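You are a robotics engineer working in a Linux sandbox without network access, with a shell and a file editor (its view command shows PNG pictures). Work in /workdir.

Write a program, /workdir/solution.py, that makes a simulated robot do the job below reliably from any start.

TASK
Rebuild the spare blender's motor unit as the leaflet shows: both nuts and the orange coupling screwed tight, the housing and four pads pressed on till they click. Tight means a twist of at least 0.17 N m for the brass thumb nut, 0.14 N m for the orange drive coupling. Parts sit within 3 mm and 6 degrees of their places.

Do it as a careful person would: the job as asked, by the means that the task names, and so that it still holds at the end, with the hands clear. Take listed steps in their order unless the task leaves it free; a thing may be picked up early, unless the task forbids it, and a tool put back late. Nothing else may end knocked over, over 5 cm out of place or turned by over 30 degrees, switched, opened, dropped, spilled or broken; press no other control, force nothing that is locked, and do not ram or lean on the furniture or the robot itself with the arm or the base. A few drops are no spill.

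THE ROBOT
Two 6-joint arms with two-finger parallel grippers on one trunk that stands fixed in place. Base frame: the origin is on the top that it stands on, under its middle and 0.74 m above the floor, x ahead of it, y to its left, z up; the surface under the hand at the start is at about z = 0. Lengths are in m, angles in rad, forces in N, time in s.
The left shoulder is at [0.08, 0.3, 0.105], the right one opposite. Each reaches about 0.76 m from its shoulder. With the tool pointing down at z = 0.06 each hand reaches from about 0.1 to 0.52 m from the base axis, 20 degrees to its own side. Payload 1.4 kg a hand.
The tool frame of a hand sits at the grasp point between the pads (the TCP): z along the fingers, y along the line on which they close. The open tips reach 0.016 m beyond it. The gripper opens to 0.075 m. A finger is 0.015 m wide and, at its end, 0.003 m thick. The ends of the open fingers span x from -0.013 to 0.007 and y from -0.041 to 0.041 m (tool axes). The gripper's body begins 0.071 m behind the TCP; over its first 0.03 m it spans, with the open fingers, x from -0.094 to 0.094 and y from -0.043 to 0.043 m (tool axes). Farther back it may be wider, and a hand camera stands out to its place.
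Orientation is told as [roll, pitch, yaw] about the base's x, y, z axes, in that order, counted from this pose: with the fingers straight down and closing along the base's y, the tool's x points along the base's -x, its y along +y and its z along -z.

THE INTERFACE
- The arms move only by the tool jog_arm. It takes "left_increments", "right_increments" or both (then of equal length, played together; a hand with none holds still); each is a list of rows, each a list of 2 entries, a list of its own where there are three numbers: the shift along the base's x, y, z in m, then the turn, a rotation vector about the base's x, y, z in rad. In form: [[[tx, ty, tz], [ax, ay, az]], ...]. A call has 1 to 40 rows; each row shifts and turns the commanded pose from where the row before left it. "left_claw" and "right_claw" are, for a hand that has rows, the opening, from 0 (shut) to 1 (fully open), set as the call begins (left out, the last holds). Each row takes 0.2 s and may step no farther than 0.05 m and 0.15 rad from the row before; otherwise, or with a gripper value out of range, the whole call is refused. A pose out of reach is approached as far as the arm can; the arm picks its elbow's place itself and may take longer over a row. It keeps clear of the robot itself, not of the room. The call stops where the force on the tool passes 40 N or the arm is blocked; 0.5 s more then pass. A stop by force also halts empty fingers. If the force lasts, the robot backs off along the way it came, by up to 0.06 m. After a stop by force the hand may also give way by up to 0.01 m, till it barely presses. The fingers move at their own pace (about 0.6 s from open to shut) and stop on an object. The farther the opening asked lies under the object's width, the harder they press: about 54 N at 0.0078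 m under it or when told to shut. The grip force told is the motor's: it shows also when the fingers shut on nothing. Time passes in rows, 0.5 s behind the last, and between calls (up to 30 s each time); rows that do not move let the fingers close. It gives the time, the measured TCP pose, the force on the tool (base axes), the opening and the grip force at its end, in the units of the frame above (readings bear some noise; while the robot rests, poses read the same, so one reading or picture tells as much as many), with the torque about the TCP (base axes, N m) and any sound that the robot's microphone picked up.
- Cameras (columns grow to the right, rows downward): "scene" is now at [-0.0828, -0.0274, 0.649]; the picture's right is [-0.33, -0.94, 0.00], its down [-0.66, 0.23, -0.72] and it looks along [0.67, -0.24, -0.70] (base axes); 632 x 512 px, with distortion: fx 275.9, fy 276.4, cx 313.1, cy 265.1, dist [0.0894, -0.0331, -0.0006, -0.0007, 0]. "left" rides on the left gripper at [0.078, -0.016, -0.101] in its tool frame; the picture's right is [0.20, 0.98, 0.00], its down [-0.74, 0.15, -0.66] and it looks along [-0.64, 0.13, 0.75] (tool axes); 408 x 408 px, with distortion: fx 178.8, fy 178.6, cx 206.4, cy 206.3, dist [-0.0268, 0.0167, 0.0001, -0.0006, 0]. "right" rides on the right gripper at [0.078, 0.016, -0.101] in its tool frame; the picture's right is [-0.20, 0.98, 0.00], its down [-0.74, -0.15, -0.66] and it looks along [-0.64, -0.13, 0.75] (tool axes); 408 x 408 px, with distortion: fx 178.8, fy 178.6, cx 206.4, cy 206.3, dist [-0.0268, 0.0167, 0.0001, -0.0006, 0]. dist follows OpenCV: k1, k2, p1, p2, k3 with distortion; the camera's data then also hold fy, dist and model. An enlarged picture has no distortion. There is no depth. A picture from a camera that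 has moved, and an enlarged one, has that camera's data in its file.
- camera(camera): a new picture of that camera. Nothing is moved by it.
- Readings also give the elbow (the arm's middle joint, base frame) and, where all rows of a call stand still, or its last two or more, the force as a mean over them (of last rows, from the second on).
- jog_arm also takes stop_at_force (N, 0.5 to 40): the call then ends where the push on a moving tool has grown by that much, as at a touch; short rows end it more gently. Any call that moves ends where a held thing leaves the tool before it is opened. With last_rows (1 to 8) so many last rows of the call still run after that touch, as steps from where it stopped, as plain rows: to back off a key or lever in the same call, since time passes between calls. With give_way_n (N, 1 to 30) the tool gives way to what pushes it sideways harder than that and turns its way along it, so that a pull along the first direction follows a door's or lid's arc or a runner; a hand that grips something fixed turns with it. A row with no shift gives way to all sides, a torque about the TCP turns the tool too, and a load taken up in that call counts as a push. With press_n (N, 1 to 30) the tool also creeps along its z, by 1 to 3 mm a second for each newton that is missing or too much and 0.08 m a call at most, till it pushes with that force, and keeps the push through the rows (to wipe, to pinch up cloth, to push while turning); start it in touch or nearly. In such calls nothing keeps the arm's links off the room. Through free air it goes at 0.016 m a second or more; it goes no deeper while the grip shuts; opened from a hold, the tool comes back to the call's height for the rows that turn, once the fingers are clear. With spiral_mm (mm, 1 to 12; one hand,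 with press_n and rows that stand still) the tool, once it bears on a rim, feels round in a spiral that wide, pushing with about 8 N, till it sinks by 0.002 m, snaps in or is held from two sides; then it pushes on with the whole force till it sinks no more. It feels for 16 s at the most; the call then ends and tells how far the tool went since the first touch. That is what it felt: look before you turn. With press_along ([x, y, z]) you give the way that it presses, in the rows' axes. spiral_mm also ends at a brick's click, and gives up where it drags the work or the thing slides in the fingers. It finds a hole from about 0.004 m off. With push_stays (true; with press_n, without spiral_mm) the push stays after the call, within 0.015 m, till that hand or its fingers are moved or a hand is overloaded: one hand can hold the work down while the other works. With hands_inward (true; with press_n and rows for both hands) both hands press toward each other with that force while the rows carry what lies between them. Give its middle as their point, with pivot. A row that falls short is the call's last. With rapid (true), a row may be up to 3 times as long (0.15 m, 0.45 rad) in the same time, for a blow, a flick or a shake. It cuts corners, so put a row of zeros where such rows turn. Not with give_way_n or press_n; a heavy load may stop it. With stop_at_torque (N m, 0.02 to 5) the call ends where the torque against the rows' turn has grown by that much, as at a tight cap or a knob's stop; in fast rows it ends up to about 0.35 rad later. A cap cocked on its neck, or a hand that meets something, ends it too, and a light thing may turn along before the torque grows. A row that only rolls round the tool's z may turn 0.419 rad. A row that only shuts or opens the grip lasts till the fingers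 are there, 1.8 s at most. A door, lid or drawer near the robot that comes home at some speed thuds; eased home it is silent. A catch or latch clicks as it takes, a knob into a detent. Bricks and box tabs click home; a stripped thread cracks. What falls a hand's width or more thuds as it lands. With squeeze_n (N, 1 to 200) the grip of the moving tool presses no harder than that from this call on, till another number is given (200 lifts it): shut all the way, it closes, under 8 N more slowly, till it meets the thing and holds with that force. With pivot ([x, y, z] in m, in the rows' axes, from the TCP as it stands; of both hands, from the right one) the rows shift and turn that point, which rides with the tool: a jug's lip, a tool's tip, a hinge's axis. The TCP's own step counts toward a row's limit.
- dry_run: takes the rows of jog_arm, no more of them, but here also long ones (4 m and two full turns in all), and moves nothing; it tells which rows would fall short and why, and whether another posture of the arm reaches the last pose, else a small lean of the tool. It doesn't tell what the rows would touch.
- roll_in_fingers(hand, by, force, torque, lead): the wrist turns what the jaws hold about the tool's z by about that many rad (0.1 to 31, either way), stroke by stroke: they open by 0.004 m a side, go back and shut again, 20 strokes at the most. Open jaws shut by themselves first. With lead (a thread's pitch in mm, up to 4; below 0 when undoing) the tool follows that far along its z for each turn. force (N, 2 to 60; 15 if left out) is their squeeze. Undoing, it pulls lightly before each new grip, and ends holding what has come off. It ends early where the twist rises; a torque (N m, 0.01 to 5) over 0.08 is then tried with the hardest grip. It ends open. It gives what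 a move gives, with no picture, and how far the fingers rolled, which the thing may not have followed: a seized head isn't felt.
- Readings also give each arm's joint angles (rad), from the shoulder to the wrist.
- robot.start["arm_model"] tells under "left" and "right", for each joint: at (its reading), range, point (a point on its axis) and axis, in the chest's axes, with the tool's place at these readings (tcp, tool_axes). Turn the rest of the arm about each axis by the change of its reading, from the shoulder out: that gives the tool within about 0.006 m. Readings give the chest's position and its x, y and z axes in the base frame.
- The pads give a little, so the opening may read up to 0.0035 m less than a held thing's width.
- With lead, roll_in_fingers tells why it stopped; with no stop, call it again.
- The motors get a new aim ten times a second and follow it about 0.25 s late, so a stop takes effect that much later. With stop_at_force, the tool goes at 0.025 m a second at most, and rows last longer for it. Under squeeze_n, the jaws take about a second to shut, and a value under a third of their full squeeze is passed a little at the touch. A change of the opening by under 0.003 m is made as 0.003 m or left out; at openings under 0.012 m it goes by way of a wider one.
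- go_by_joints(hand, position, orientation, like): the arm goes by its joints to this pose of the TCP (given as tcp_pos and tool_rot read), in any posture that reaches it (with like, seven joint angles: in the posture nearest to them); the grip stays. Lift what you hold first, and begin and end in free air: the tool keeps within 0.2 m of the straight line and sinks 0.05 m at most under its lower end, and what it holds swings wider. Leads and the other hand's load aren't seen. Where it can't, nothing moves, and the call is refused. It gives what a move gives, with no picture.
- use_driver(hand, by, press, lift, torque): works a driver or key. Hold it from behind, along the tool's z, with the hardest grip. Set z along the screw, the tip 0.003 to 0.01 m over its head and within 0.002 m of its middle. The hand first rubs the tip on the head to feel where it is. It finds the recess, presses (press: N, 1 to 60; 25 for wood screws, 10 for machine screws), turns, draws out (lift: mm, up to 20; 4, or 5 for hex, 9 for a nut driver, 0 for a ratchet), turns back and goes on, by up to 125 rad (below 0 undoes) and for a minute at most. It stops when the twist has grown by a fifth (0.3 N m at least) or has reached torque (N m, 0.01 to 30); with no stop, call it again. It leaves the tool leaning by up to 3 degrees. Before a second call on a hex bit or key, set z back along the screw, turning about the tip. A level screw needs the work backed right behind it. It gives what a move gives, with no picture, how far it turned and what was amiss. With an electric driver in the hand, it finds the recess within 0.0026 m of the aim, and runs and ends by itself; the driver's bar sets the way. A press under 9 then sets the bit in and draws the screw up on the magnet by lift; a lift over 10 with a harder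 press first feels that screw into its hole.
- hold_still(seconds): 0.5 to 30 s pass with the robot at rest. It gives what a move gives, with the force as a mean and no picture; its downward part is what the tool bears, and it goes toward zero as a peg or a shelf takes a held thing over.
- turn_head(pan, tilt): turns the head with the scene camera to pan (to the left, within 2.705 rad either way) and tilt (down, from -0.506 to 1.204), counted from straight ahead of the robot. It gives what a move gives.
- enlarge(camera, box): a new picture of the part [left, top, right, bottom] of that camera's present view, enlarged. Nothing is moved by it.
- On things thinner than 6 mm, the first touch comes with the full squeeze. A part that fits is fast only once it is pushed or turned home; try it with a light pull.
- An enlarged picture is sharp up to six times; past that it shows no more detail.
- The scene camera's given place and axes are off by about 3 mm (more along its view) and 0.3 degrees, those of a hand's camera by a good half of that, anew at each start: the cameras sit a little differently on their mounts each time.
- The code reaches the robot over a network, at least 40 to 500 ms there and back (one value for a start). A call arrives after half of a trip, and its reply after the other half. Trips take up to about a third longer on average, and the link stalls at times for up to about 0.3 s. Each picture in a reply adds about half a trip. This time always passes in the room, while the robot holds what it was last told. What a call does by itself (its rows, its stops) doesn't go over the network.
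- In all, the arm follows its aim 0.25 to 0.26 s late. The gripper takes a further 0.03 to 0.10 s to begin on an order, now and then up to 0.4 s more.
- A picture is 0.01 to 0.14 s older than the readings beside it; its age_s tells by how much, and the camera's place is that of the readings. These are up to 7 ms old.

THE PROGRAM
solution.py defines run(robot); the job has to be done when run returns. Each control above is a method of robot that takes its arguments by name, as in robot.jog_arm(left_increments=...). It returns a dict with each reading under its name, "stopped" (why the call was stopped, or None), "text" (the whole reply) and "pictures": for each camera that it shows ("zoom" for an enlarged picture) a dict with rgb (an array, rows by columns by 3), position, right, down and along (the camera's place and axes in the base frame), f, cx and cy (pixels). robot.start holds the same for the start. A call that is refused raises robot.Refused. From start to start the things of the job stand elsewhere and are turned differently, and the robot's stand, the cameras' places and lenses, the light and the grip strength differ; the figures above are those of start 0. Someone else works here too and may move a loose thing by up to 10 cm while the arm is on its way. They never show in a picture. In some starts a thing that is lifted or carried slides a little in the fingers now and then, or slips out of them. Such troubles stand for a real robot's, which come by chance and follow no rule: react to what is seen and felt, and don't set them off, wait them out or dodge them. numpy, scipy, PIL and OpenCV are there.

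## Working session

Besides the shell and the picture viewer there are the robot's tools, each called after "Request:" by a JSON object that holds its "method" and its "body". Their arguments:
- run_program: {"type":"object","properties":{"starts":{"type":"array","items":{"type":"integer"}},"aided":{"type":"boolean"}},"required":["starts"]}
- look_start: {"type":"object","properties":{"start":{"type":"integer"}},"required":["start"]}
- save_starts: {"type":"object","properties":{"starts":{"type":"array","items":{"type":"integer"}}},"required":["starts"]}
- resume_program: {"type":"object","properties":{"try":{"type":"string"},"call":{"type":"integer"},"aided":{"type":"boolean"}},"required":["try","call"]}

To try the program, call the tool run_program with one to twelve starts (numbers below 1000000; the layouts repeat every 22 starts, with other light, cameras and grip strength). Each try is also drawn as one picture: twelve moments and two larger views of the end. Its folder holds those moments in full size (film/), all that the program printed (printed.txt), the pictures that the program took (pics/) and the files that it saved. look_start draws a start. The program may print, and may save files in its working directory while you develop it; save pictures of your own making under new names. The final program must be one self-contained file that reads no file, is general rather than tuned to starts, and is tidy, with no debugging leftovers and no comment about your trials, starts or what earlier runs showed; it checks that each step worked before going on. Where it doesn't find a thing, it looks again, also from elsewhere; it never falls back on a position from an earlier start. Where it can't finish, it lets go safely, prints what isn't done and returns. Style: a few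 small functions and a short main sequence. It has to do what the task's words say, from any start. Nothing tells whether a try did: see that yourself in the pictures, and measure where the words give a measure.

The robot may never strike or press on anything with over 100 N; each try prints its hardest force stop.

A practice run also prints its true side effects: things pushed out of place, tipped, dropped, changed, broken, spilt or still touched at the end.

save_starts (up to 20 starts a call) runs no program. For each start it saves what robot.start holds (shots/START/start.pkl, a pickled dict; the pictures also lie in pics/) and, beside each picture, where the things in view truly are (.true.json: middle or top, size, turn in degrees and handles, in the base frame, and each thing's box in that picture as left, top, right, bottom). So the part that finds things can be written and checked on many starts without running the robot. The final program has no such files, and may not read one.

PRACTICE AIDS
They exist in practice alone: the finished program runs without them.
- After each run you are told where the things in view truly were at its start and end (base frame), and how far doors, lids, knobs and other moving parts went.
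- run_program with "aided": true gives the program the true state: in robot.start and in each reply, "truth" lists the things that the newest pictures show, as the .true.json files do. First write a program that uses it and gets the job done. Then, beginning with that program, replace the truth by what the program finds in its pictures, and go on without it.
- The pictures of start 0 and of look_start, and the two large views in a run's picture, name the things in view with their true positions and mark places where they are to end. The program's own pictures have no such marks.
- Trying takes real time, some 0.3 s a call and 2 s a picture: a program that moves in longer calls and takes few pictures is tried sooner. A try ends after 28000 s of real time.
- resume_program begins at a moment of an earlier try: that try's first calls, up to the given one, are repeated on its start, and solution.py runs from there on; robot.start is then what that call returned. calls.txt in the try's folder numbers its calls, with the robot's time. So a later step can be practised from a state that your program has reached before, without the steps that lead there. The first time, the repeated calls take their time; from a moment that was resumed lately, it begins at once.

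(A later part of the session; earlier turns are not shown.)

```bash
cd /workdir && cat src/a_geometry.py src/b_vision.py src/c_parts.py
```

```text
import functools
import itertools

import cv2
import numpy as np
from scipy.spatial import ConvexHull
from scipy.spatial.transform import Rotation

cv2.setNumThreads(1)
MM = 0.001
DOWN = np.diag([-1.0, 1.0, -1.0])


class Trouble(Exception):
    """A step did not work."""


# ---------------------------------------------------------------- poses

def turn(vector):
    return cv2.Rodrigues(np.array(vector, float))[0]


def turn_of(R):
    return Rotation.from_matrix(R).as_rotvec()


def pose(position=(0, 0, 0), R=np.eye(3)):
    T = np.eye(4)
    T[:3, :3], T[:3, 3] = R, position
    return T


def standing(x, y, z, yaw=0.0):
    return pose((x, y, z), turn((0, 0, yaw)))


def pointing(position, yaw, tilt=0.0):
    """A tool pose: heading yaw, the fingers tilted forward from straight down."""
    return pose(position, turn((0, 0, yaw)) @ turn((0, -tilt, 0)) @ DOWN)


def raised(T, dz):
    return pose((0, 0, dz)) @ T


def yaw_of(T):
    return np.arctan2(T[1, 0] - T[0, 1], T[0, 0] + T[1, 1])


def upright(T, z=None):
    return standing(T[0, 3], T[1, 3], T[2, 3] if z is None else z, yaw_of(T))


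def wrap(angle, period=2 * np.pi):
    return (angle + period / 2) % period - period / 2


def gap(A, B):
    """The shift and the turn, in base axes, that lead from pose A to pose B."""
    return np.r_[B[:3, 3] - A[:3, 3], turn_of(B[:3, :3] @ A[:3, :3].T)]


def moved(T, step):
    return pose(T[:3, 3] + step[:3], turn(step[3:]) @ T[:3, :3])


def apply(T, points):
    return points @ T[:3, :3].T + T[:3, 3]


inv, norm = np.linalg.inv, np.linalg.norm


# ---------------------------------------------------------------- shapes (given in mm, kept in m)

def rim(x, y, z, hx, hy, r, spacing):
    """Points and tangents round a level rounded rectangle."""
    points, tangents = [], []
    n = max(4, int(np.ceil(r * np.pi / 2 / spacing))) if r else 0
    for k, signs in enumerate([(1, 1), (-1, 1), (-1, -1), (1, -1)]):
        straight = 2 * ((hy if k % 2 else hx) - r)
        m = round(straight / spacing)
        a = np.r_[k + (np.arange(n) + 0.5) / max(n, 1), np.full(m, k + 1)] * np.pi / 2
        run = np.r_[np.zeros(n), (np.arange(m) + 0.5) / max(m, 1) * straight]
        t = np.c_[-np.sin(a), np.cos(a), 0 * a]
        corner = (x + signs[0] * (hx - r), y + signs[1] * (hy - r), z)
        points.append(corner + r * np.c_[np.cos(a), np.sin(a), 0 * a] + run[:, None] * t)
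        tangents.append(t)
    return np.vstack(points) * MM, np.vstack(tangents)


def segment(a, b, spacing):
    a, b = np.array(a, float), np.array(b, float)
    n = max(2, int(norm(b - a) / spacing))
    return (a + np.outer((np.arange(n) + 0.5) / n, b - a)) * MM, np.tile((b - a) / norm(b - a), (n, 1))


def hull(points):
    """The bounding planes of a convex body."""
    return np.unique(np.round(ConvexHull(points).equations, 6), axis=0)


class Solid:
    """An upright cylinder or rounded box, wider by flare at its foot; with no height, a level outline.

    shows names the edges that a picture shows clearly: t(op rim), b(ottom rim), s(ides).
    """

    def __init__(self, x, y, z0, z1, r, half=None, flare=0.0, shows="ts"):
        hx, hy = half or (r, r)
        self.size, self.shows = (x, y, z0, z1, r, hx, hy, flare), shows
        self.spacing = float(np.clip((hx + hy) / 16, 0.9, 3))
        ends = {"t": (z1, 0), "b": (z0, flare)}
        self.rims = [rim(x, y, z, hx + g, hy + g, r and r + g, self.spacing)
                     for key, (z, g) in ends.items() if key in shows]
        self.planes, self.surface = None, np.zeros((0, 3))
        if z1 > z0:
            self.planes = hull(self.rings([(z0 + 0.15, flare - 0.15), (z1 - 0.15, -0.15)], 1e3))
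            sides = np.linspace((z0, flare), (z1, 0), int((z1 - z0) / 8) + 2)
            self.surface = self.rings([*sides, *[(z1, -g) for g in np.arange(8, min(hx, hy), 8)]], 8)

    def rings(self, levels, spacing):
        """Points round the solid at these heights, each with its growth in width."""
        x, y, _, _, r, hx, hy, _ = self.size
        return np.vstack([rim(x, y, z, hx + g, hy + g, max(r + g, 0.3), spacing)[0] for z, g in levels])

    def edges(self, eye):
        """Points and tangents of the rims, and of the sides as seen from eye."""
        x, y, z0, z1, r, hx, hy, flare = self.size
        found = list(self.rims)
        if z1 > z0 and "s" in self.shows:
            for signs in {(a * (hx > r), b * (hy > r)) for a in (1, -1) for b in (1, -1)}:
                centre = np.array([x + signs[0] * (hx - r), y + signs[1] * (hy - r)])
                d = eye[:2] / MM - centre
                spread = np.arccos(np.clip((r + flare * (z1 - eye[2] / MM) / (z1 - z0)) / norm(d), -1, 1))
                for a in np.arctan2(d[1], d[0]) + np.array([spread, -spread])[:2 if r else 1]:
                    n = np.array([np.cos(a), np.sin(a)])
                    if not r or (0 < spread < np.pi and min(n * signs) >= 0):
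                        found.append(segment([*centre + (r + flare) * n, z0], [*centre + r * n, z1],
                                             1.3 * self.spacing))
        return found


class Wire:
    """A line of straight edges that hides nothing."""
    planes, surface = None, np.zeros((0, 3))

    def __init__(self, *points):
        self.lines = [segment(a, b, 0.8) for a, b in zip(points, points[1:])]

    def edges(self, eye):
        return self.lines


def hole(x, y, z, r):
    return Solid(x, y, z, z, r)


def bodies(shape, T):
    """The planes of a shape's solids, with the shape at pose T."""
    return [s.planes @ inv(T) for s in shape if s.planes is not None]


def hidden(points, eye, planes):
    """Which points the convex body hides from eye."""
    a, b = (planes[:, :3] @ np.atleast_2d(p).T + planes[:, 3:] for p in (points, eye))
    out = ~((a > 0) & (b > 0)).any(0)
    a = a[:, out]
    t = a / (a - b + 1e-15)
    out[out] = np.where(a > 0, t, 0).max(0) < np.where(b > 0, t, 1).min(0)
    return out


def clearance(points, obstacles):
    """Roughly the least distance from the points to the convex obstacles; below 0 inside one."""
    return min((p[:, :3] @ points.T + p[:, 3:]).max(0).min(initial=1.0) for p in obstacles)
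from a_geometry import *  # dev


# ---------------------------------------------------------------- pictures

def camera_pose(picture):
    axes = np.c_[picture["right"], picture["down"], picture["along"]]
    return pose(picture["position"], Rotation.from_matrix(axes).as_matrix())


class View:
    """An undistorted picture, its camera's pose, and the bodies that are known to block it."""

    def __init__(self, picture, T, blockers=()):
        self.rgb, self.f, self.centre = picture["rgb"], picture["f"], np.array([picture["cx"], picture["cy"]])
        self.T, self.blockers = T, list(blockers)
        self.tones = cv2.GaussianBlur(np.sqrt(self.rgb.astype(np.float32) + 4), (0, 0), 0.8)

    def pixels(self, points):
        X = apply(inv(self.T), points)
        return self.centre + self.f * X[..., :2] / np.maximum(X[..., 2:], 0.01)

    def slid(self, T, z):
        """Pose T slid along the line of sight to height z."""
        ray = T[:3, 3] - self.T[:3, 3]
        return pose(ray * (z - T[2, 3]) / ray[2]) @ T

    def inside(self, pixels):
        return ((pixels > 4) & (pixels < np.array(self.rgb.shape[1::-1]) - 5)).all(-1)

    def sample(self, pixels):
        u = pixels.astype(np.float32)
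        return cv2.remap(self.tones, u[..., 0], u[..., 1], cv2.INTER_LINEAR, borderMode=cv2.BORDER_REPLICATE)

    def outline(self, shape, T, others=()):
        """The points and tangents, in the shape's own frame, of its edges that are in sight at pose T."""
        eye = (inv(T) @ self.T)[:3, 3]
        P, D = (np.vstack(c) for c in zip(*[e for s in shape for e in s.edges(eye)]))
        keep = self.inside(self.pixels(apply(T, P)))
        for planes in [b @ T for b in [*self.blockers, *others]] + bodies(shape, np.eye(4)):
            keep[keep] = ~hidden(P[keep], eye, planes)
        return P[keep], D[keep]

    def normals(self, P, D, T):
        U = self.pixels(apply(T, P))
        d = self.pixels(apply(T, P + 1e-5 * D)) - U
        return U, np.c_[-d[:, 1], d[:, 0]] / (norm(d, axis=1)[:, None] + 1e-12)

    def edges_near(self, U, N, reach):
        """For each pixel, the best edge within reach along its normal, and the strength of that edge."""
        k = np.arange(-int(reach) - 3, int(reach) + 4)
        line = U[:, None] + k[:, None] * N[:, None]
        profile = sum(self.sample(line + j * N[:, None, ::-1] * (1, -1)) for j in (-1.5, 0, 1.5)) / 3
        g = norm(profile[:, 2:] - profile[:, :-2], axis=2) / 2
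        mid, k, i = g[:, 1:-1], k[2:-2], np.arange(len(U))
        merit = ((mid >= g[:, :-2]) & (mid > g[:, 2:])) * np.minimum(mid, 0.5 + 0.2 * mid)
        j = (merit * np.exp(-0.5 * (k / (0.6 * reach)) ** 2)).argmax(1)
        a, b, c, found = g[i, j], g[i, j + 1], g[i, j + 2], merit[i, j] > 0
        offset = k[j] + 0.5 * (a - c) / np.minimum(a - 2 * b + c, -1e-6)
        return U + (offset * found)[:, None] * N, b * found


def edge_maps(tones, blur):
    """How clearly an edge runs through each pixel, for eight directions of its normal."""
    smooth = cv2.GaussianBlur(tones, (0, 0), blur)
    gx, gy = (cv2.Sobel(smooth, -1, *d, scale=max(blur, 1) / 8) for d in ((1, 0), (0, 1)))
    xx, xy, yy = (np.einsum("ijk,ijk->ij", a, b) for a, b in ((gx, gx), (gx, gy), (gy, gy)))
    angles = np.arange(8, dtype=np.float32) * np.pi / 8
    across = np.array([np.sqrt(abs(xx * c * c + 2 * xy * c * s + yy * s * s))
                       for c, s in zip(np.cos(angles), np.sin(angles))])
    return np.clip(across - np.roll(across, 4, axis=0), 0, 0.4) / 0.4


def zoom(robot, camera, wide, T, points, margin, blockers=()):
    """An enlarged view that holds the points with a margin round them; the camera is at pose T."""
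    X = apply(inv(T), points)
    depth, size = np.maximum(X[:, 2:], 0.02), np.array(wide["rgb"].shape[1::-1])
    middle, spare = (wide["cx"], wide["cy"]) + wide["f"] * X[:, :2] / depth, wide["f"] * margin / depth
    low, high = np.clip((middle - spare).min(0), 0, size), np.clip((middle + spare).max(0), 0, size)
    half = size / 2 * max(((high - low) / size).max(), 1 / 6)
    centre = np.clip((low + high) / 2, half, size - half)
    reply = robot.enlarge(camera=camera, box=[float(v) for v in (*centre - half, *centre + half)])
    return View(reply["pictures"]["zoom"], T, blockers)


def direction_bins(N):
    return np.round(np.arctan2(N[:, 1], N[:, 0]) / np.pi * 8).astype(int) % 8


def snap(view, shape, T, reach, others=()):
    """Pose T shifted across the view, by up to reach, so that the outline lies best on edges."""
    P, D = view.outline(shape, T, others)
    if len(P) < 12:
        return T
    every = len(P) // 300 + 1
    U, N = view.normals(P[::every], D[::every], T)
    per_pixel = apply(inv(view.T) @ T, P)[:, 2].mean() / view.f
    k = max(1, round(reach / per_pixel / 25))
    n = int(reach / per_pixel / k) + 1
    low, high = np.round(U).min(0) - n * k, np.round(U).max(0) + n * k + 1
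    pixels = np.stack(np.meshgrid(*map(np.arange, low, high)), -1)
    maps = edge_maps(view.sample(pixels), 0.8 * k)
    total = sum(maps[b, v:v + 2 * n * k + 1:k, u:u + 2 * n * k + 1:k]
                for b, (u, v) in zip(direction_bins(N), (np.round(U) - low - n * k).astype(int)))
    shift = (np.array(np.unravel_index(total.argmax(), total.shape))[::-1] - n) * k * per_pixel
    return pose(view.T[:3, :2] @ shift) @ T


def fit(view, shape, T, doubt, reach=0.0, others=()):
    """The pose near T at which the shape's edges lie on the picture's, and the share of them that do.

    doubt says how far T may be off: (sideways, up, tilt, yaw). reach is the width of a first rough search.
    """
    prior, stiffness = T, np.diag(1 / np.array(doubt)[[0, 0, 1, 2, 2, 3]] ** 2)
    if reach:
        T = snap(view, shape, T, reach, others)
    for stage, window in enumerate((11, 8, 6, 4.5, 3.2, 2.5, 2.5)):
        if stage % 3 == 0:
            P, D = view.outline(shape, T, others)
            if len(P) < 12:
                return T, 0.0
        U, N = view.normals(P, D, T)
        targets, strength = view.edges_near(U, N, window)
        for width in np.array([0.5, 0.3, 0.2]) * window:
            local = inv(view.T) @ T
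            X = apply(local, P)
            miss = ((targets - view.pixels(apply(T, P))) * N).sum(1)
            A = (np.c_[N, -(N * X[:, :2]).sum(1) / X[:, 2]] * view.f / X[:, 2:]) @ local[:3, :3]
            J = np.c_[A, np.cross(P, A)]
            weight = 0.5 * np.clip((strength - 0.08) / 0.25, 0, 1) / (1 + (miss / width) ** 2) ** 2
            drift = gap(np.eye(4), inv(prior) @ T)
            step = np.linalg.solve(J.T @ (J * weight[:, None]) + stiffness,
                                   J.T @ (weight * miss) - stiffness @ drift)
            T = T @ pose(step[:3], turn(step[3:]))
    return T, float(np.mean((abs(miss) < 1) & (strength > 0.15)))
from b_vision import *  # dev


# ---------------------------------------------------------------- the parts

class Part:
    """A kind of part. Its frame is at the middle of its foot; the switch's side of the unit is -x.

    colour: that of the first solid's top, as in tint().
    grip: the width between the fingers, the height of their tips over the foot, the top of what they hold.
    seats: (x, y, z, entry) in the chassis's frame, where entry is the foot's height as it meets its guide.
    period: the turn after which it looks the same, 0 if it is round.
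    across: the heading of the hand that it has to be gripped with, if any.
    """

    def __init__(self, name, shape, colour, grip, seats, period=0.0, squeeze=25, across=None):
        self.name, self.shape, self.colour = name, shape, np.array(colour, np.float32)
        self.period, self.squeeze, self.across = period, squeeze, across
        self.width, self.tips, self.top = np.array(grip) * MM
        self.seats = [(pose(np.array(s[:3]) * MM), (s[3] - s[2]) * MM) for s in seats]
        self.surface = np.vstack([s.surface for s in shape])
        self.radius, self.height = norm(self.surface[:, :2], axis=1).max(), self.surface[:, 2].max()
        self.envelope = hull(self.surface)


def tube(r, bore, height):
    return [Solid(0, 0, 0, height, r, shows="tbs"), hole(0, 0, height, bore)]


CORNERS = [(1, 1), (-1, -1), (1, -1), (-1, 1)]
PINS = [(22 * a, 46 * b, 88 if a == b else 80.3) for a, b in CORNERS]
PEGS = [(44 * a, 44 * b) for a, b in CORNERS]

CHASSIS = Part("chassis", [
    Solid(0, 0, 4.6, 14.7, 29.7, (78.5, 78.5), shows="tbs"),
    Solid(52.3, 0, 14.7, 25.4, 14), hole(52.3, 0, 25.4, 11.2),
    *[Solid(-66.3, y, 14.7, 30.1, 2.6) for y in (17, -17)],
    *[Solid(x, y, 14.7, 59.3, 7.5, flare=1.6) for x, y, _ in PINS],
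    *[Solid(x, y, 59.3, top, 3 if top > 85 else 2.7) for x, y, top in PINS],
], (0, 0.04, -1.05), grip=(0, 0, 0), seats=[(0, 0, 0, 0)], period=2 * np.pi)
CAPACITOR = Part("capacitor", [Solid(0, 0, 0, 41.3, 11, shows="tbs"), hole(0, 0, 42, 7.95)],
                 (0.2, -1.3, -0.2), grip=(22, 26, 41), seats=[(52.3, 0, 14.5, 25.4)])
SWITCH = Part("switch", [
    Solid(0, 0, 0, 42, 0, (9, 25), shows="tbs"), hole(0, 17.15, 42, 3.5), hole(0, -17.15, 42, 3.5),
    Solid(-13.5, 0, 7, 27, 0, (4.4, 10), shows=""),
    Wire(*[(-18, 11.3 * np.cos(a), 17.2 + 11.3 * np.sin(a)) for a in np.linspace(0, 2 * np.pi, 17)]),
], (0, 0, -1.45), grip=(18, 32, 42), seats=[(-66.3, 0, 14.5, 30.1)], period=2 * np.pi, across=np.pi / 2)
MOUNT = Part("mount", tube(9, 3.5, 9.7), (0.95, -0.27, -1.15), grip=(18, 2.5, 10),
             seats=[(x, y, 59.3, top) for x, y, top in PINS], squeeze=12)
MOTOR = Part("motor", [
    Solid(0, 0, 51.8, 55, 0, (32, 56), shows="tbs"), Solid(0, 0, 0, 51.8, 6, (28, 28), shows=""),
    Solid(0, 0, 55, 74.8, 14.85), Solid(0, 0, 74.8, 128, 3.85), *[hole(x, y, 55, 3.65) for x, y, _ in PINS],
], (0.06, -0.09, -0.8), grip=(29.7, 58, 75), seats=[(0, 0, 17.2, 36.2)], period=np.pi, squeeze=54)
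NUT = Part("nut", [Solid(0, 0, 2.6, 13.7, 11.3, shows="tbs"), hole(0, 0, 14, 3.4)], (0.3, -1.35, -0.9),
           grip=(22.4, 4, 14), seats=[(x, y, 72.2, top) for x, y, top in PINS[:2]])
FAN = Part("fan", [Solid(0, 0, 0, 2, 29, shows="t"), Solid(0, 0, 2, 18.5, 10), hole(0, 0, 18.5, 4.4)],
           (-0.65, 0.46, -1.15), grip=(20, 10, 18.5), seats=[(0, 0, 92, 145.2)])
HOUSING = Part("housing", [
    Solid(0, 0, 99.3, 103.8, 27, (66.6, 66.6), shows="t"), Solid(0, 0, 2.3, 99.3, 21.8, (67.1, 67.1), 7.9, "tbs"),
    Solid(0, 0, 103.8, 118.5, 21), hole(0, 0, 118.5, 5.8), *[Solid(x, y, 103.8, 111.5, 3.5) for x, y in PEGS],
    Wire((-75, -26, 2.3), (-71.6, -26, 44.2), (-71.6, 26, 44.2), (-75, 26, 2.3)),
], (0.04, -0.02, -1.45), grip=(42, 106, 118), seats=[(0, 0, 13, 55)], period=2 * np.pi, squeeze=54)
RING = Part("ring", tube(29, 21.6, 11.5), (0.04, -0.08, 0.1), grip=(58, 2.5, 11.5), seats=[(0, 0, 115.5, 130)])
WASHER = Part("washer", tube(14, 4.3, 3.8), (-0.76, -0.56, -0.5), grip=(28, 0, 4), seats=[(0, 0, 130, 145.2)])
COUPLING = Part("coupling", [*tube(16, 4.3, 12), Solid(0, 0, 12, 18, 0.5, shows="")], (0.7, -1.2, -0.8),
                grip=(32, 3, 12), seats=[(0, 0, 134, 145.2)])
PAD = Part("pad", [Solid(0, 0, 0, 13, 9, shows="tbs")], (-0.02, 0.04, -0.26), grip=(18, 4, 14),
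           seats=[(x, y, 115.5, 123) for x, y in PEGS])
PARTS = [CHASSIS, CAPACITOR, SWITCH, MOUNT, MOTOR, NUT, FAN, HOUSING, RING, WASHER, COUPLING, PAD]


class Thing:
    """One part and where it is."""

    def __init__(self, part, T):
        self.part, self.T, self.z, self.seated = part, T, T[2, 3], part is CHASSIS

    def __str__(self):
        return self.part.name

    def surface(self):
        return apply(self.T, self.part.surface)

    def bodies(self):
        return bodies(self.part.shape, self.T)


# ---------------------------------------------------------------- the hand, in its tool frame

TIP = 0.014
FINGER = np.array([(7, 0, 14), (7, 2.5, 14), (-8, 0, 15), (-8, 2.5, 15), (8, 0, -63), (8, 24, -55),
                   (4, 25, -63), (-62, 0, -63), (-50, 24, -63)])


def box(low, high):
    return np.array(list(itertools.product(*zip(low, high))))


@functools.lru_cache(None)
def hand_hulls(opening):
    """The corners and planes of the two fingers, the gripper's body and its camera, at an opening in mm."""
    half = max(45, opening / 2 + 26)
    blocks = [(FINGER + (0, opening / 2, 0)) * (1, s, 1) for s in (1, -1)]
    blocks += [box((-85, -half, -190), (9, half, -64)), box((9, -38, -135), (102, 38, -88))]
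    return np.vstack(blocks) * MM, [hull(b * MM) for b in blocks]


def finger_wires(opening):
    """The fingers' edges that the hand's own camera sees, at an opening in mm."""
    lines = [[(6.45, 2.85, 12.5), (6.6, 7.45, -13.5), (6.55, 22.5, -49.5)],
             [(-6.35, 0, 13.5), (-42.4, 0, -34.5)], [(6.4, 0, 13.4), (-5.3, 0, 14.4)]]
    return [Wire(*(np.array(line) + (0, opening / 2, 0)) * (1, s, 1)) for line in lines for s in (1, -1)]
```

```bash
cd /workdir && cat src/c_search.py src/d_arm.py src/e_plan.py
```

```text
from c_parts import *  # dev


# ---------------------------------------------------------------- finding things

BENCH = (0.04, -0.72), (0.6, 0.6)  # what the arms can reach
MAT = 0.008
MAT_COLOUR = np.array((-0.25, 0.06, -0.52), np.float32)
STAND = 0.008  # the washer waits on a stand


def bench_grid(cell, z):
    (x0, y0), (x1, y1) = BENCH
    return np.stack(np.meshgrid(np.arange(x0, x1, cell), np.arange(y0, y1, cell), [z], indexing="ij"), -1)[:, :, 0]


def panorama(enlarge, rows=2, columns=5, f=1100):
    """One sharp view of the bench, pieced together from enlarged ones."""
    xs, ys = (np.linspace(a, b, n + 1) for a, b, n in zip(*BENCH, (rows, columns)))
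    views = [enlarge(box((x0, y0, 0), (x1, y1, 0.02)), 0.01)
             for x0, x1 in zip(xs, xs[1:]) for y0, y1 in zip(ys, ys[1:])]
    corners = np.vstack([(np.array([(0, 0), v.rgb.shape[1::-1]]) - v.centre) * f / v.f for v in views])
    low, size = corners.min(0), np.ptp(corners, axis=0).astype(int)
    rgb = np.zeros((*size[::-1], 3), np.uint8)
    for v in sorted(views, key=lambda v: v.f):
        cv2.warpAffine(v.rgb, np.c_[np.eye(2) * f / v.f, -v.centre * f / v.f - low], tuple(size), rgb,
                       borderMode=cv2.BORDER_TRANSPARENT)
    return View({"rgb": rgb, "f": f, "cx": -low[0], "cy": -low[1]}, views[0].T, views[0].blockers)


def table_tone(view):
    tones = view.sample(view.pixels(bench_grid(0.01, 0))).reshape(-1, 3)
    ranked = tones[np.argsort(tones.sum(1))]
    return ranked[int(0.75 * len(ranked)):int(0.95 * len(ranked))].mean(0)


def tint(tones, white):
    """A colour against the table's: the logarithms of red / green, blue / green and green."""
    r, g, b = np.moveaxis(2 * np.log(tones / white), -1, 0)
    return np.stack([r - g, b - g, g], -1)


def likeness(tints, colour):
    spread = np.array([1, 1, 0], np.float32) * (0.1 + 0.2 * norm(colour[:2])) + np.float32((0, 0, 0.45))
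    return np.exp(-0.5 * (((tints - colour) / spread) ** 2).sum(-1))


def find_mats(view):
    """The mats that the parts lie on, each as the corners of a rectangle."""
    grid = bench_grid(0.004, MAT)
    tints = tint(view.sample(view.pixels(grid)), table_tone(view))
    mask = (norm(tints[..., :2] - MAT_COLOUR[:2], axis=-1) < 0.12).astype(np.uint8)
    mask = cv2.morphologyEx(mask, cv2.MORPH_OPEN, np.ones((3, 3)))
    outlines = cv2.findContours(mask, cv2.RETR_EXTERNAL, cv2.CHAIN_APPROX_SIMPLE)[0]
    return [np.float32(cv2.boxPoints(cv2.minAreaRect(c))[:, ::-1] * 0.004 + BENCH[0])
            for c in outlines if cv2.contourArea(c) * 0.004 ** 2 > 0.025]


def spots(view, part, z, count):
    """The poses at height z where the outline and the colour of the part's top suit the view best."""
    face, cell = part.shape[0], 0.002 if part.radius > 0.05 else 0.001
    grid = bench_grid(cell, z + face.size[3] * MM)
    (h, w), m = grid.shape[:2], int(part.radius / cell) + 2
    tones = view.sample(view.pixels(grid))
    edges = np.pad(edge_maps(tones, 1), ((0, 0), (m, m), (m, m)))
    colour = np.pad(likeness(tint(tones, table_tone(view)), part.colour), m)
    P, D = (c[::len(c) // 40 + 1] for c in face.rims[0])
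    best, yaws = np.zeros((2, h, w), np.float32)
    for yaw in np.arange(0, np.pi, 3 * cell / part.radius) if part.period else [0]:
        R = turn((0, 0, yaw))[:2].T
        outer, inner = (np.round(k * P @ R / cell).astype(int) + m for k in (1, 0.85))
        score = sum(edges[b, i:i + h, j:j + w] for b, (i, j) in zip(direction_bins(D @ R * (1, -1)), outer))
        score *= sum(colour[i:i + h, j:j + w] for i, j in inner) / len(P) ** 2
        yaws[score > best], best = yaw, np.maximum(best, score)
    for _ in range(count):
        i, j = np.unravel_index(best.argmax(), best.shape)
        if best[i, j] > 0.15:
            yield standing(*grid[i, j, :2], z, yaws[i, j]), best[i, j]
        cv2.circle(best, (int(j), int(i)), min(m, 15), 0, -1)


def sightings(view, part, ground, count):
    """Up to count places where the part stands, the likeliest first; ground gives the bench's height at a pose."""
    found = []
    for T, promise in spots(view, part, MAT, count + 2):
        T = view.slid(T, ground(T) + STAND * (part is WASHER))
        fits = [fit(view, part.shape, T @ standing(0, 0, 0, yaw), (0.01, 0.001, 0.002, 0.05), 0.004)
                for yaw in np.arange(0, max(part.period, 0.1), np.pi / 2)]
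        seen, score = max(fits, key=lambda f: (f[1] - 0.3) * len(view.outline(part.shape, f[0])[0]))
        note("spot", part.name, score, promise, seen[:3, 3])
        if score > 0.5 and all(norm(gap(seen, other)[:2]) > part.radius for _, other in found):
            found.append((score * promise, view.slid(upright(seen), T[2, 3])))
    return [T for _, T in sorted(found, key=lambda f: -f[0])[:count]]
from c_search import *  # dev


# ---------------------------------------------------------------- an arm

JOINTS = [0, 1, 3, 4, 5, 6]
REST = np.array([0, 0, 1, 1, 1, 0]) * np.pi / 2  # the joint angles at which AXES and LINKS are given
AXES = np.eye(3)[[2, 1, 1, 1, 0, 2]]
LINKS = np.array([(20, 0, 0), (0, 0, 264), (245, 0, 60), (0, 0, -74), (0, 0, 0), (-44, 0, -166.3)]) * MM
FULL_OPENING = 0.075


class Arm:
    """One arm. Its joint readings are off by offsets, which it learns from what its camera sees."""

    def __init__(self, robot, side, readings):
        self.robot, self.side, self.readings = robot, side, readings
        model = robot.start["arm_model"][side]
        self.limits = np.array(model["range"])[JOINTS]
        self.base = np.array([*model["point"][0][:2], 0]) + robot.start["chest position"]
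        mirror = np.sign(model["axis"][0][2])
        self.signs = np.array([mirror, 1, 1, 1, -mirror, -mirror])
        self.offsets, self.doubt = np.zeros(6), np.eye(6) * 0.03 ** 2
        self.mount = inv(self.forward(self.q)[0]) @ camera_pose(robot.start["pictures"][side])
        self.held, self.hold, self.calibrated = None, None, False

    @property
    def q(self):
        """The joint readings, made finer by the reading of the tool's place."""
        q = np.array(self.readings[self.side + "_joint angles"])[JOINTS]
        T, J = self.forward(q)
        return q + 0.7 * np.linalg.pinv(J[:3]) @ (self.readings[self.side + "_tcp_pos"] - T[:3, 3])

    @property
    def opening(self):
        return self.readings[self.side + "_grip_width"]

    @property
    def tool(self):
        return self.tool_at(self.q)

    def tool_at(self, q):
        return self.forward(q + self.offsets)[0]

    def bearing(self, point):
        return np.arctan2(point[1] - self.base[1], point[0] - self.base[0])

    def forward(self, q):
        """The tool's pose at these joint angles, and its Jacobian."""
        R, points, axes = np.eye(3), [self.base], []
        for axis, link, angle in zip(AXES * self.signs[:, None], LINKS, q - REST):
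            axes.append(R @ axis)
            R = R @ turn(axis * angle)
            points.append(points[-1] + R @ link)
        return pose(points[-1], R @ DOWN), np.c_[np.cross(axes, points[-1] - np.array(points[:-1])), axes].T

    def solve(self, T):
        """The joint readings at which the tool is truly at T, and how far they stay inside their limits."""
        wrist = T[:3, 3] - T[:3, :3] @ DOWN @ LINKS[5]
        bearing = self.bearing(wrist)
        back = turn((0, 0, -bearing))
        R = back @ T[:3, :3] @ DOWN
        pitch, lean, roll = np.arctan2(R[0, 2], R[2, 2]), np.arcsin(-R[1, 2]), np.arctan2(R[1, 0], R[1, 1])
        x, _, z = back @ (wrist - self.base) - LINKS[0] - turn((0, pitch, 0)) @ LINKS[3]
        upper, fore = norm(LINKS[1:3], axis=1)
        cosine = (x * x + z * z - upper ** 2 - fore ** 2) / (2 * upper * fore)
        bend = np.arccos(np.clip(cosine, -1, 1))
        shoulder = np.arctan2(x, z) - np.arctan2(fore * np.sin(bend), upper + fore * np.cos(bend))
        elbow = bend - np.arctan2(LINKS[2, 0], LINKS[2, 2])
        q = REST + self.signs * (bearing, shoulder, elbow, pitch - shoulder - elbow, lean, roll) - self.offsets
        return q, min(0.9 - cosine, *(q - self.limits[:, 0]), *(self.limits[:, 1] - q))

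    def learn(self, seen, known, doubt):
        """Improve the offsets from a thing seen at one pose and known, within doubt (shift, turn), at another."""
        tool, J = self.forward(self.q + self.offsets)
        J[:3] += np.cross(J[3:].T, seen[:3, 3] - tool[:3, 3]).T
        gain = self.doubt @ J.T @ inv(J @ self.doubt @ J.T + np.diag(np.square(doubt)))
        self.offsets = self.offsets + gain @ gap(seen, known)
        self.doubt = self.doubt - gain @ J @ self.doubt
        return self.tool @ inv(tool) @ seen

    # -- moving

    def call(self, control, **arguments):
        reply = getattr(self.robot, control)(**arguments)
        self.readings.update(reply)
        return reply

    def play(self, path, pace=0.035, spin=0.14, opening=None, **options):
        """Jog through these joint readings, counted from where the arm is; tells why it stopped, if it did."""
        rows, poses = [], [self.forward(q)[0] for q in [self.q, *path]]
        for A, B in zip(poses, poses[1:]):
            step = gap(A, B)
            n = int(max(norm(step[:3]) / pace, norm(step[3:]) / spin)) + 1
            rows += [[list(step[:3] / n), list(step[3:] / n)]] * n
        if opening is not None:
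            options[self.side + "_claw"] = float(np.clip(opening / FULL_OPENING, 0, 1))
        for i in range(0, len(rows), 40):
            reply = self.call("jog_arm", **{self.side + "_increments": rows[i:i + 40]}, **options)
            if reply["stopped"]:
                return reply["stopped"]
        return None

    def joints_for(self, T):
        q, slack = self.solve(T)
        if slack < -0.03:
            raise Trouble(f"the {self.side} arm cannot reach {np.round(T[:3, 3], 3)}")
        return q

    def move(self, *poses, **options):
        return self.play([self.joints_for(T) for T in poses], **options)

    def grip(self, opening, squeeze=200):
        self.play([self.q], opening=opening, squeeze_n=squeeze)

    def press(self, force, depth=0.0, **options):
        """Sink by up to about depth and push down with this force; tells whether something clicked."""
        rows = {self.side + "_increments": [[[0, 0, 0], [0, 0, 0]]] * (int(depth / 0.003) + 3)}
        return "click" in self.call("jog_arm", **rows, press_n=force, press_along=[0, 0, -1], **options)["text"]

    def line_up(self, T, within, tries=6):
        """Bring the tool to T from above, again and again till the joints' friction leaves it close enough."""
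        q = self.joints_for(T)
        back = np.sign(self.solve(raised(T, 0.005))[0] - q) * (0, 0.03, 0.03, 0.02, 0, 0) + (0.02, 0, 0, 0, 0.02, 0.02)
        for attempt in range(tries):
            self.play([q + back * share for share in (1, 1, 0.5, 0.25, 0.125, 0)])
            miss = gap(self.tool, T)
            if norm(miss[:2]) < within * (1 + 0.15 * attempt) and abs(miss[2]) < 0.0015:
                break
        note("line_up", attempt, miss)

    # -- seeing

    def bodies(self):
        return [planes @ inv(self.tool) for planes in hand_hulls(round(self.opening / MM))[1]]

    def view(self, points, margin=0.01):
        """An enlarged picture from the hand's camera that holds these points."""
        wide = self.robot.start["pictures"][self.side]
        return zoom(self.robot, self.side, wide, self.tool @ self.mount, points, margin, self.bodies()[:3])

    def find_mount(self):
        """Measure where the camera sits, from the edges of the open fingers."""
        tool, wires = self.tool, finger_wires(self.opening / MM)
        view = self.view(apply(tool, box((-0.007, -0.045, -0.035), (0.007, 0.045, TIP))), 0.004)
        view.blockers = []
        T, score = fit(view, wires, tool, (0.003, 0.003, 0.002, 0.002), 0.004)
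        if score > 0.4:
            self.mount = inv(T) @ tool @ self.mount
from d_arm import *  # dev


# ---------------------------------------------------------------- planning

SPARE = 0.016  # how much wider than a part the fingers open for it
HOVER = 0.014  # how far over its guide a part arrives
AROUND = np.arange(-9, 10) * 0.2


def room(tool, opening, points, load=None):
    """The clearance between these points and the hand, with the planes of what it carries."""
    corners, planes = hand_hulls(round(opening / MM))
    local = apply(inv(tool), points)
    near = local[np.einsum("ij,ij->i", local, local) < 0.2 ** 2]
    high = apply(tool, corners[corners[:, 2] < 0])[:, 2].min() - MAT
    return min(high, clearance(near, planes + ([] if load is None else [load])))


def grasp(part, T, yaw, tilt):
    """The tool pose that holds a part which stands at T."""
    tips = part.tips + 0.006 * abs(np.sin(tilt))
    overlap = min((part.top - tips) / 2, 0.007)
    middle = pointing(T[:3, 3] + (0, 0, tips + overlap), yaw, tilt)
    return middle @ pose((0.001, 0, overlap / np.cos(tilt) - TIP))


def awkwardness(arm, tool, lift, opening, points):
    """What it costs to work at this tool pose, coming from lift higher up; infinite where the arm cannot."""
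    q, slack = arm.solve(tool)
    if slack < 0.06 or (slack := min(slack, arm.solve(raised(tool, lift))[1])) < 0.04:
        return np.inf
    free = min(room(raised(tool, dz), opening, points) for dz in (0, lift / 2))
    return (0.15 * abs(q[5]) + 2 * max(0, 0.15 - slack)
            + 40 * max(0, 0.012 - free) + 1000 * max(0, 0.001 - free))


def plan_grip(arm, part, start, goal, lift, points):
    """The cost and the tool poses (at start, at goal) of the best way to move a part; it ends coming down by lift."""
    best = (np.inf, None, None)
    nearby = [points[norm(points[:, :2] - T[:2, 3], axis=1) < 0.16] for T in (start, goal)]
    picks = yaw_of(start) + part.across + np.array([0, np.pi]) if part.across else arm.bearing(start[:3, 3]) + AROUND
    for tilt in np.arange(0, 1.05, 0.1):
        @functools.cache
        def option(at_goal, yaw):
            tool = grasp(part, goal if at_goal else start, yaw, tilt)
            return awkwardness(arm, tool, lift if at_goal else 0.04, part.width + SPARE, nearby[at_goal]), tool

        for yaw in picks if tilt < best[0] else ():
            cost, pick = option(False, yaw)
            if cost + tilt < best[0]:
                yaws = (yaw + yaw_of(goal) - yaw_of(start) + np.arange(0, 6, part.period) if part.period
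                        else arm.bearing(goal[:3, 3]) + AROUND)
                more, place = min((option(True, y) for y in yaws), key=lambda o: o[0])
                best = min(best, (cost + more + tilt, pick, place), key=lambda o: o[0])
    return best
```

```bash
cd /workdir && cat src/f_bench.py src/g_job.py; cat runs/012_start0/solution.py; cat ck.py sheet.py
```

```text
from e_plan import *  # dev


# ---------------------------------------------------------------- the bench: what is where, and getting there

PARKED = np.array([0, -0.6, 1.4, 0.8, np.pi / 2, 0])  # hands up, out of the scene camera's way
MAST = Solid(-5, 0, 0, 400, 30, flare=20).surface
SHOULDER = Solid(0, 0, 0, 200, 75).surface


def fences(places):
    """Points round the parts' area that keep the hands off whatever stands beside and behind it."""
    (_, y0), (x1, y1) = np.min(places, 0) / MM, np.max(places, 0) / MM
    walls = [Solid(350, y1 + 75, 0, 95, 1, (220, 30)), Solid(300, y0 - 135, 0, 400, 1, (300, 4)),
             Solid(x1 + 95, (y0 + y1) / 2, 0, 260, 1, (4, (y1 - y0) / 2))]
    return np.vstack([wall.surface for wall in walls])


class Bench:
    def __init__(self, robot):
        self.robot, self.readings = robot, dict(robot.start)
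        self.arms = [Arm(robot, side, self.readings) for side in ("left", "right")]
        self.fixed = np.vstack([MAST] + [SHOULDER + (*arm.base[:2], 0) for arm in self.arms])
        self.things, self.mats, self.wide = [], [], None

    def all(self, part, seated=False):
        return [t for t in self.things if t.part is part and t.seated == seated]

    def built(self, part):
        return self.all(part, seated=True)[0]

    def ground(self, T):
        return MAT * any(cv2.pointPolygonTest(mat, tuple(T[:2, 3]), False) > 0 for mat in self.mats)

    def obstacles(self, without=None):
        skip = [without] + [arm.held for arm in self.arms]
        return np.vstack([self.fixed] + [t.surface() for t in self.things if t not in skip])

    def blockers(self, thing):
        """The bodies of the other things near this one."""
        for arm in self.arms:
            if arm.held:
                arm.held.T = arm.tool @ arm.hold
        return [b for t in self.things if t is not thing and norm(gap(t.T, thing.T)[:2]) < 0.2 for b in t.bodies()]

    def put(self, thing, T):
        """Note a new pose; what is built in moves with the unit."""
        change = T @ inv(thing.T)
        for t in [t for t in self.things if t.seated] if thing.seated else [thing]:
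            t.T = change @ t.T

    # -- seeing

    def scene(self, points, margin):
        """An enlarged picture from the scene camera that holds these points."""
        blockers = [b for arm in self.arms for b in arm.bodies()]
        return zoom(self.robot, "scene", self.wide, camera_pose(self.wide), points, margin, blockers)

    def survey(self):
        """Raise the hands and find all the parts."""
        for arm in self.arms:
            lifted = arm.q - (0, 0.3, 0, 0, 0, 0)
            arm.play(np.linspace(lifted, PARKED, 16), opening=FULL_OPENING)
            arm.find_mount()
        self.robot.turn_head(pan=-0.1, tilt=1.0)
        self.wide = self.robot.camera(camera="scene")["pictures"]["scene"]
        view = panorama(self.scene)
        self.mats = find_mats(view)
        self.things = [Thing(part, T) for part in PARTS for T in sightings(view, part, self.ground, len(part.seats))]
        self.fixed = np.vstack([self.fixed, fences([t.T[:2, 3] for t in self.things])])
        note("survey", view, self.things)

    def look(self, arm, thing, reach, anchor=False):
        """Measure a standing thing with the arm's camera, and improve the arm's offsets by it."""
        part, big = thing.part, thing.part.radius > 0.05
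        view = arm.view(thing.surface(), reach)
        doubt = (reach, reach, 0.05 if anchor else 0.012, 0.05)
        T, score = fit(view, part.shape, thing.T, doubt, reach, self.blockers(thing))
        if reach > 0.01:
            T, score = fit(view, part.shape, T, doubt, 0.005, self.blockers(thing))
        note("look", thing, view, T, score)
        if score < 0.45:
            raise Trouble(f"the {thing} is not where it was")
        level = 0.003 if big else 1
        doubt = (0.004, 0.004, 0.001, level, level, 0.006) if anchor else (1, 1, 0.0015, level, level, 1)
        T = arm.learn(T, upright(thing.T if anchor else T, thing.z), doubt)
        view.T = arm.tool @ arm.mount
        if not anchor:
            self.put(thing, T if big else upright(view.slid(T, thing.z)))

    def look_at_held(self, arm, reach=0.003):
        thing, others = arm.held, self.blockers(arm.held)
        view = arm.view(thing.surface(), reach + 0.003)
        T, score = fit(view, thing.part.shape, thing.T, (0.002, 0.002, 0.03, 0.03), reach, others)
        note("held", thing, view, T, score)
        if score < 0.35:
            raise Trouble(f"the {thing} is not in the fingers as it was")
        arm.hold = inv(arm.tool) @ T

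    def calibrate(self, arm):
        """Learn the arm's offsets from the large part nearest to it."""
        large = [t for t in self.things if t.part.radius > 0.05]
        thing = min(large, key=lambda t: norm(t.T[:2, 3] - arm.base[:2]) + 0.1 * (t.part is not CHASSIS))
        for yaw in arm.bearing(thing.T[:3, 3]) + np.array([0, 0.5]):
            place = thing.T[:3, 3] + (-0.06 * np.cos(yaw), -0.06 * np.sin(yaw), thing.part.height + 0.06)
            poses = [pointing(place, yaw, tilt) for tilt in np.arange(0.1, 1, 0.1)]
            self.travel(arm, arm.joints_for(next((T for T in poses if arm.solve(T)[1] > 0.1), poses[-1])))
            self.look(arm, thing, 0.035, anchor=True)
            note("offsets", arm.offsets)
        arm.calibrated = True

    # -- moving

    def travel(self, arm, end, opening=None):
        """Go to these joint angles, lifting the arm as high as the things on the way need."""
        for other in self.arms:
            if other is not arm and end is not PARKED and abs(other.q - PARKED).max() > 0.1:
                self.travel(other, PARKED)
        start, points, wide = arm.q, self.obstacles(), max(arm.opening, opening or 0)
        load = arm.held and arm.held.part.envelope @ inv(arm.hold)
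        line = np.linspace(start, end, int(abs(end - start).max() / 0.07) + 2)

        def free(q):
            tool = arm.tool_at(q)
            foot = tool @ arm.hold if arm.held else raised(tool, -TIP)
            return min(room(tool, wide, points, load), foot[2, 3] - MAT)

        ends = [(arm.tool_at(q)[:3, 3], free(q)) for q in (start, end)]

        def lack(q):
            wanted = min(0.025, *(0.7 * c + 0.3 * norm(arm.tool_at(q)[:3, 3] - p) for p, c in ends))
            return max(0, wanted - free(q))

        lifts = np.outer([0, 0.07, 0.15, 0.25, 0.35, 0.5], [0, -1, 0, 0, 0, 0])
        lift = min(lifts, key=lambda lift: max(map(lack, line + lift)) - 0.01 * lift[1])
        stopped = arm.play([*line + lift, end], opening=opening)
        arm.doubt += np.eye(6) * (0.006 * abs(end - start).max()) ** 2
        note("travel", arm.side, lift[1], max(map(lack, line + lift)), stopped, gap(arm.tool_at(end), arm.tool))
        if norm(gap(arm.tool, arm.tool_at(end))[:3]) > 0.03:
            raise Trouble(f"the {arm.side} arm was stopped on its way")
from f_bench import *  # dev


# ---------------------------------------------------------------- handling parts

GUIDES = {FAN: MOTOR, RING: HOUSING, WASHER: HOUSING, COUPLING: HOUSING, PAD: HOUSING}  # else the chassis


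def take(bench, arm, thing, planned):
    """Grip a thing with the tool turned as planned, and lift it."""
    part, offset = thing.part, planned[:3, 3] - thing.T[:3, 3]
    if not arm.calibrated:
        bench.calibrate(arm)
    over = part.top - part.tips
    bench.travel(arm, arm.joints_for(raised(planned, over + 0.02)), opening=part.width + SPARE)
    bench.look(arm, thing, 0.025)
    yaw = wrap(yaw_of(thing.T) + part.across - yaw_of(planned @ pose(R=DOWN)), np.pi) if part.across else 0
    R = turn((0, 0, yaw)) @ planned[:3, :3]
    arm.line_up(pose(thing.T[:3, 3] + offset + (0, 0, over + 0.006), R), 0.003)
    bench.look(arm, thing, 0.004)
    T = pose(thing.T[:3, 3] + offset, R)
    for _ in range(3):
        arm.move(T, pace=0.006)
        if norm(gap(arm.tool, T)[:3]) < 0.0018:
            break
    note("at grip", gap(T, arm.tool))
    arm.grip(0, part.squeeze)
    note("gripped", arm.opening, arm.readings[arm.side + "_finger_force"], gap(T, arm.tool))
    if abs(arm.opening - part.width + 0.002) > 0.004:
        raise Trouble(f"the fingers did not close on the {thing}")
    arm.held, arm.hold = thing, inv(arm.tool) @ thing.T
    arm.hold[1, 3] = 0
    arm.move(raised(arm.tool, 0.025), pace=0.01)


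def let_go(arm):
    thing = arm.held
    thing.T, arm.held = arm.tool @ arm.hold, None
    arm.grip(thing.part.width + SPARE)
    arm.move(raised(arm.tool, thing.part.top - thing.part.tips + 0.015), pace=0.01)


def tool_for(arm, T, planned):
    """The tool pose that puts the held thing at T, turned as near to the plan as its shape allows."""
    yaw, period = yaw_of(inv(T) @ planned @ arm.hold), arm.held.part.period
    return T @ standing(0, 0, 0, yaw - (wrap(yaw, period) if period else 0)) @ inv(arm.hold)


def relay_spot(bench):
    """A free, level place on the bench that both arms reach well."""
    points = bench.obstacles()[::5]
    places = [standing(x, y, 0) for x in np.arange(0.12, 0.3, 0.02) for y in np.arange(-0.14, 0.15, 0.02)]

    def cost(T):
        edge = min([abs(cv2.pointPolygonTest(mat, tuple(T[:2, 3]), True)) for mat in bench.mats], default=1)
        free = min(norm(points[:, :2] - T[:2, 3], axis=1).min() - 0.11, edge - 0.045, 0)
        return max(norm(T[:2, 3] - arm.base[:2]) for arm in bench.arms) - 10 * free

    T = min(places, key=cost)
    return raised(T, bench.ground(T))


def choose_grip(bench, thing, goal, lift):
    """The arm and the tool poses for moving a thing to its goal; out of easy reach, it is passed on first."""
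    points = bench.obstacles(thing)

    def best(start, end, height):
        return min(((*plan_grip(arm, thing.part, start, end, height, points), arm) for arm in bench.arms),
                   key=lambda plan: plan[0])

    cost, pick, place, arm = best(thing.T, goal, lift)
    note("plan", thing, arm.side, cost)
    if cost > 0.6 and thing.part.radius < 0.05 and thing.part is not WASHER:
        spot = relay_spot(bench)
        first, second = best(thing.T, spot, 0.03), best(spot, goal, lift)
        note("relay", spot[:3, 3], first[0], second[0])
        if first[0] + second[0] < cost - (0.1 if thing.part in (NUT, COUPLING) else 0.5):
            _, pick, place, arm = first
            take(bench, arm, thing, pick)
            bench.travel(arm, arm.joints_for(tool_for(arm, raised(spot, 0.02), place)))
            bench.look_at_held(arm)
            arm.move(tool_for(arm, raised(spot, 0.008), place), pace=0.006)
            arm.press(2)
            note("set down", gap(spot, arm.tool @ arm.hold), arm.readings[arm.side + "_ft_force"])
            let_go(arm)
            thing.T, thing.z = upright(thing.T, spot[2, 3]), spot[2, 3]
            cost, pick, place, arm = best(thing.T, goal, lift)
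    if cost > 5:
        raise Trouble(f"no arm can bring the {thing} to its place")
    return arm, pick, place


def watch_housing(bench, arm):
    """Measure the held housing against the chassis with the scene camera, as it hides it from the hand's."""
    housing, chassis = arm.held, bench.built(CHASSIS)
    others = bench.blockers(chassis)
    view = bench.scene(np.vstack([housing.surface(), chassis.surface()]), 0.015)
    C, score = fit(view, CHASSIS.shape, chassis.T, (0.01, 0.003, 0.004, 0.02), 0.02, others)
    note("scene", chassis, view, C, score)
    view.T = chassis.T @ inv(C) @ view.T
    H, score2 = fit(view, HOUSING.shape, housing.T, (0.005, 0.005, 0.03, 0.03), 0.015)
    note("scene", housing, view, H, score2)
    if min(score, score2) < 0.4:
        raise Trouble("the housing and the chassis are not both in sight")
    arm.hold = inv(arm.tool) @ H


def bring(bench, part, seat, entry):
    """Fetch a part and line it up just over its guide; gives the arm and how to measure it against its seat."""
    chassis, guide = bench.built(CHASSIS), bench.built(GUIDES.get(part, CHASSIS))
    thing = min(bench.all(part), key=lambda t: norm(gap(t.T, chassis.T)[:2]))
    lift = {MOTOR: 0.082, HOUSING: 0.14}.get(part, entry + HOVER)
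    arm, pick, place = choose_grip(bench, thing, chassis.T @ seat, lift)
    take(bench, arm, thing, pick)

    def over(height):
        return tool_for(arm, chassis.T @ raised(seat, height), place)

    def measure(reach):
        if part is HOUSING:
            return watch_housing(bench, arm)
        bench.look(arm, guide, reach)
        bench.look_at_held(arm)

    bench.travel(arm, arm.joints_for(over(lift)))
    measure(0.025)
    if lift > entry + HOVER:
        arm.line_up(over(lift - 0.003), 0.0015)
        measure(0.004)
        arm.move(over(entry + 0.01), pace=0.008)
        measure(0.004)
    arm.line_up(over(entry + 0.005), 0.001)
    measure(0.003)
    return arm, over, measure


def insert(bench, part, seat, entry):
    arm, over, measure = bring(bench, part, seat, entry)
    arm.line_up(over(entry + 0.002), 0.0006)
    note("hover", gap(over(0), arm.tool), entry)
    arm.press(3)
    note("pressed", gap(over(0), arm.tool), arm.readings[arm.side + "_ft_force"])
    if part not in (NUT, COUPLING) and gap(over(0), arm.tool)[2] > entry - 0.004:
        arm.press(5, spiral_mm=4)
        note("spiral", gap(over(0), arm.tool), arm.readings[arm.side + "_ft_force"])
    measure(0.003)
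    note("seen", gap(over(0), arm.tool))
    return arm, over, measure


def settle(bench, arm, seat):
    thing = arm.held
    let_go(arm)
    thing.T, thing.z, thing.seated = bench.built(CHASSIS).T @ seat, seat[2, 3], True
    view = arm.view(thing.surface())
    note("check", thing, view, *fit(view, thing.part.shape, thing.T, (0.002, 0.002, 0.03, 0.03), 0.003, bench.blockers(thing)))
import sys; sys.path.insert(0,'/workdir')
from devrun import *
import g_job as M
from g_job import *
def run(robot):
    robot,b,label=load(robot,M)
    if b is None:
        b=STATE['job']=Bench(robot); b.survey()
    for part in PARTS[1:]:
        for seat,entry in part.seats[len(b.all(part,True)):]:
            if part is NUT:
                save(b,'before nut'); arm,over,measure=bring(b,part,seat,entry); save(b,'nut hover',place=over(0)); return
            arm,over,measure=insert(b,part,seat,entry); settle(b,arm,seat)
        save(b,part.name)
import sys,pickle,glob; sys.path.insert(0,'/workdir/src'); sys.path.insert(0,'/workdir')
import builtins; builtins.note=lambda *a:0
import g_job as M
from g_job import *
np.set_printoptions(linewidth=200,suppress=True,precision=1)
class U(pickle.Unpickler):
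    def persistent_load(s,n): return getattr(M,n.upper())
def ck(run,i=-1):
    f=sorted(glob.glob(f'/workdir/runs/{run}/ck_*.pkl'),key=lambda f:float(f.split('ck_')[1][:-4]))[i]
    b,start,n,label=U(open(f,'rb')).load(); print(f,n,label); return b
import sys,glob
from mont import mont
d=glob.glob('/workdir/runs/*'+sys.argv[1])[-1]; ids=[]
for a in sys.argv[2:]:
    x=a.split('-'); ids+=range(int(x[0]),int(x[-1])+1)
import os
fs=[f for f in (f'{d}/v/{i:03d}.jpg' for i in ids) if os.path.exists(f)]
mont(fs,'/tmp/a.png',min(len(fs),4))
```

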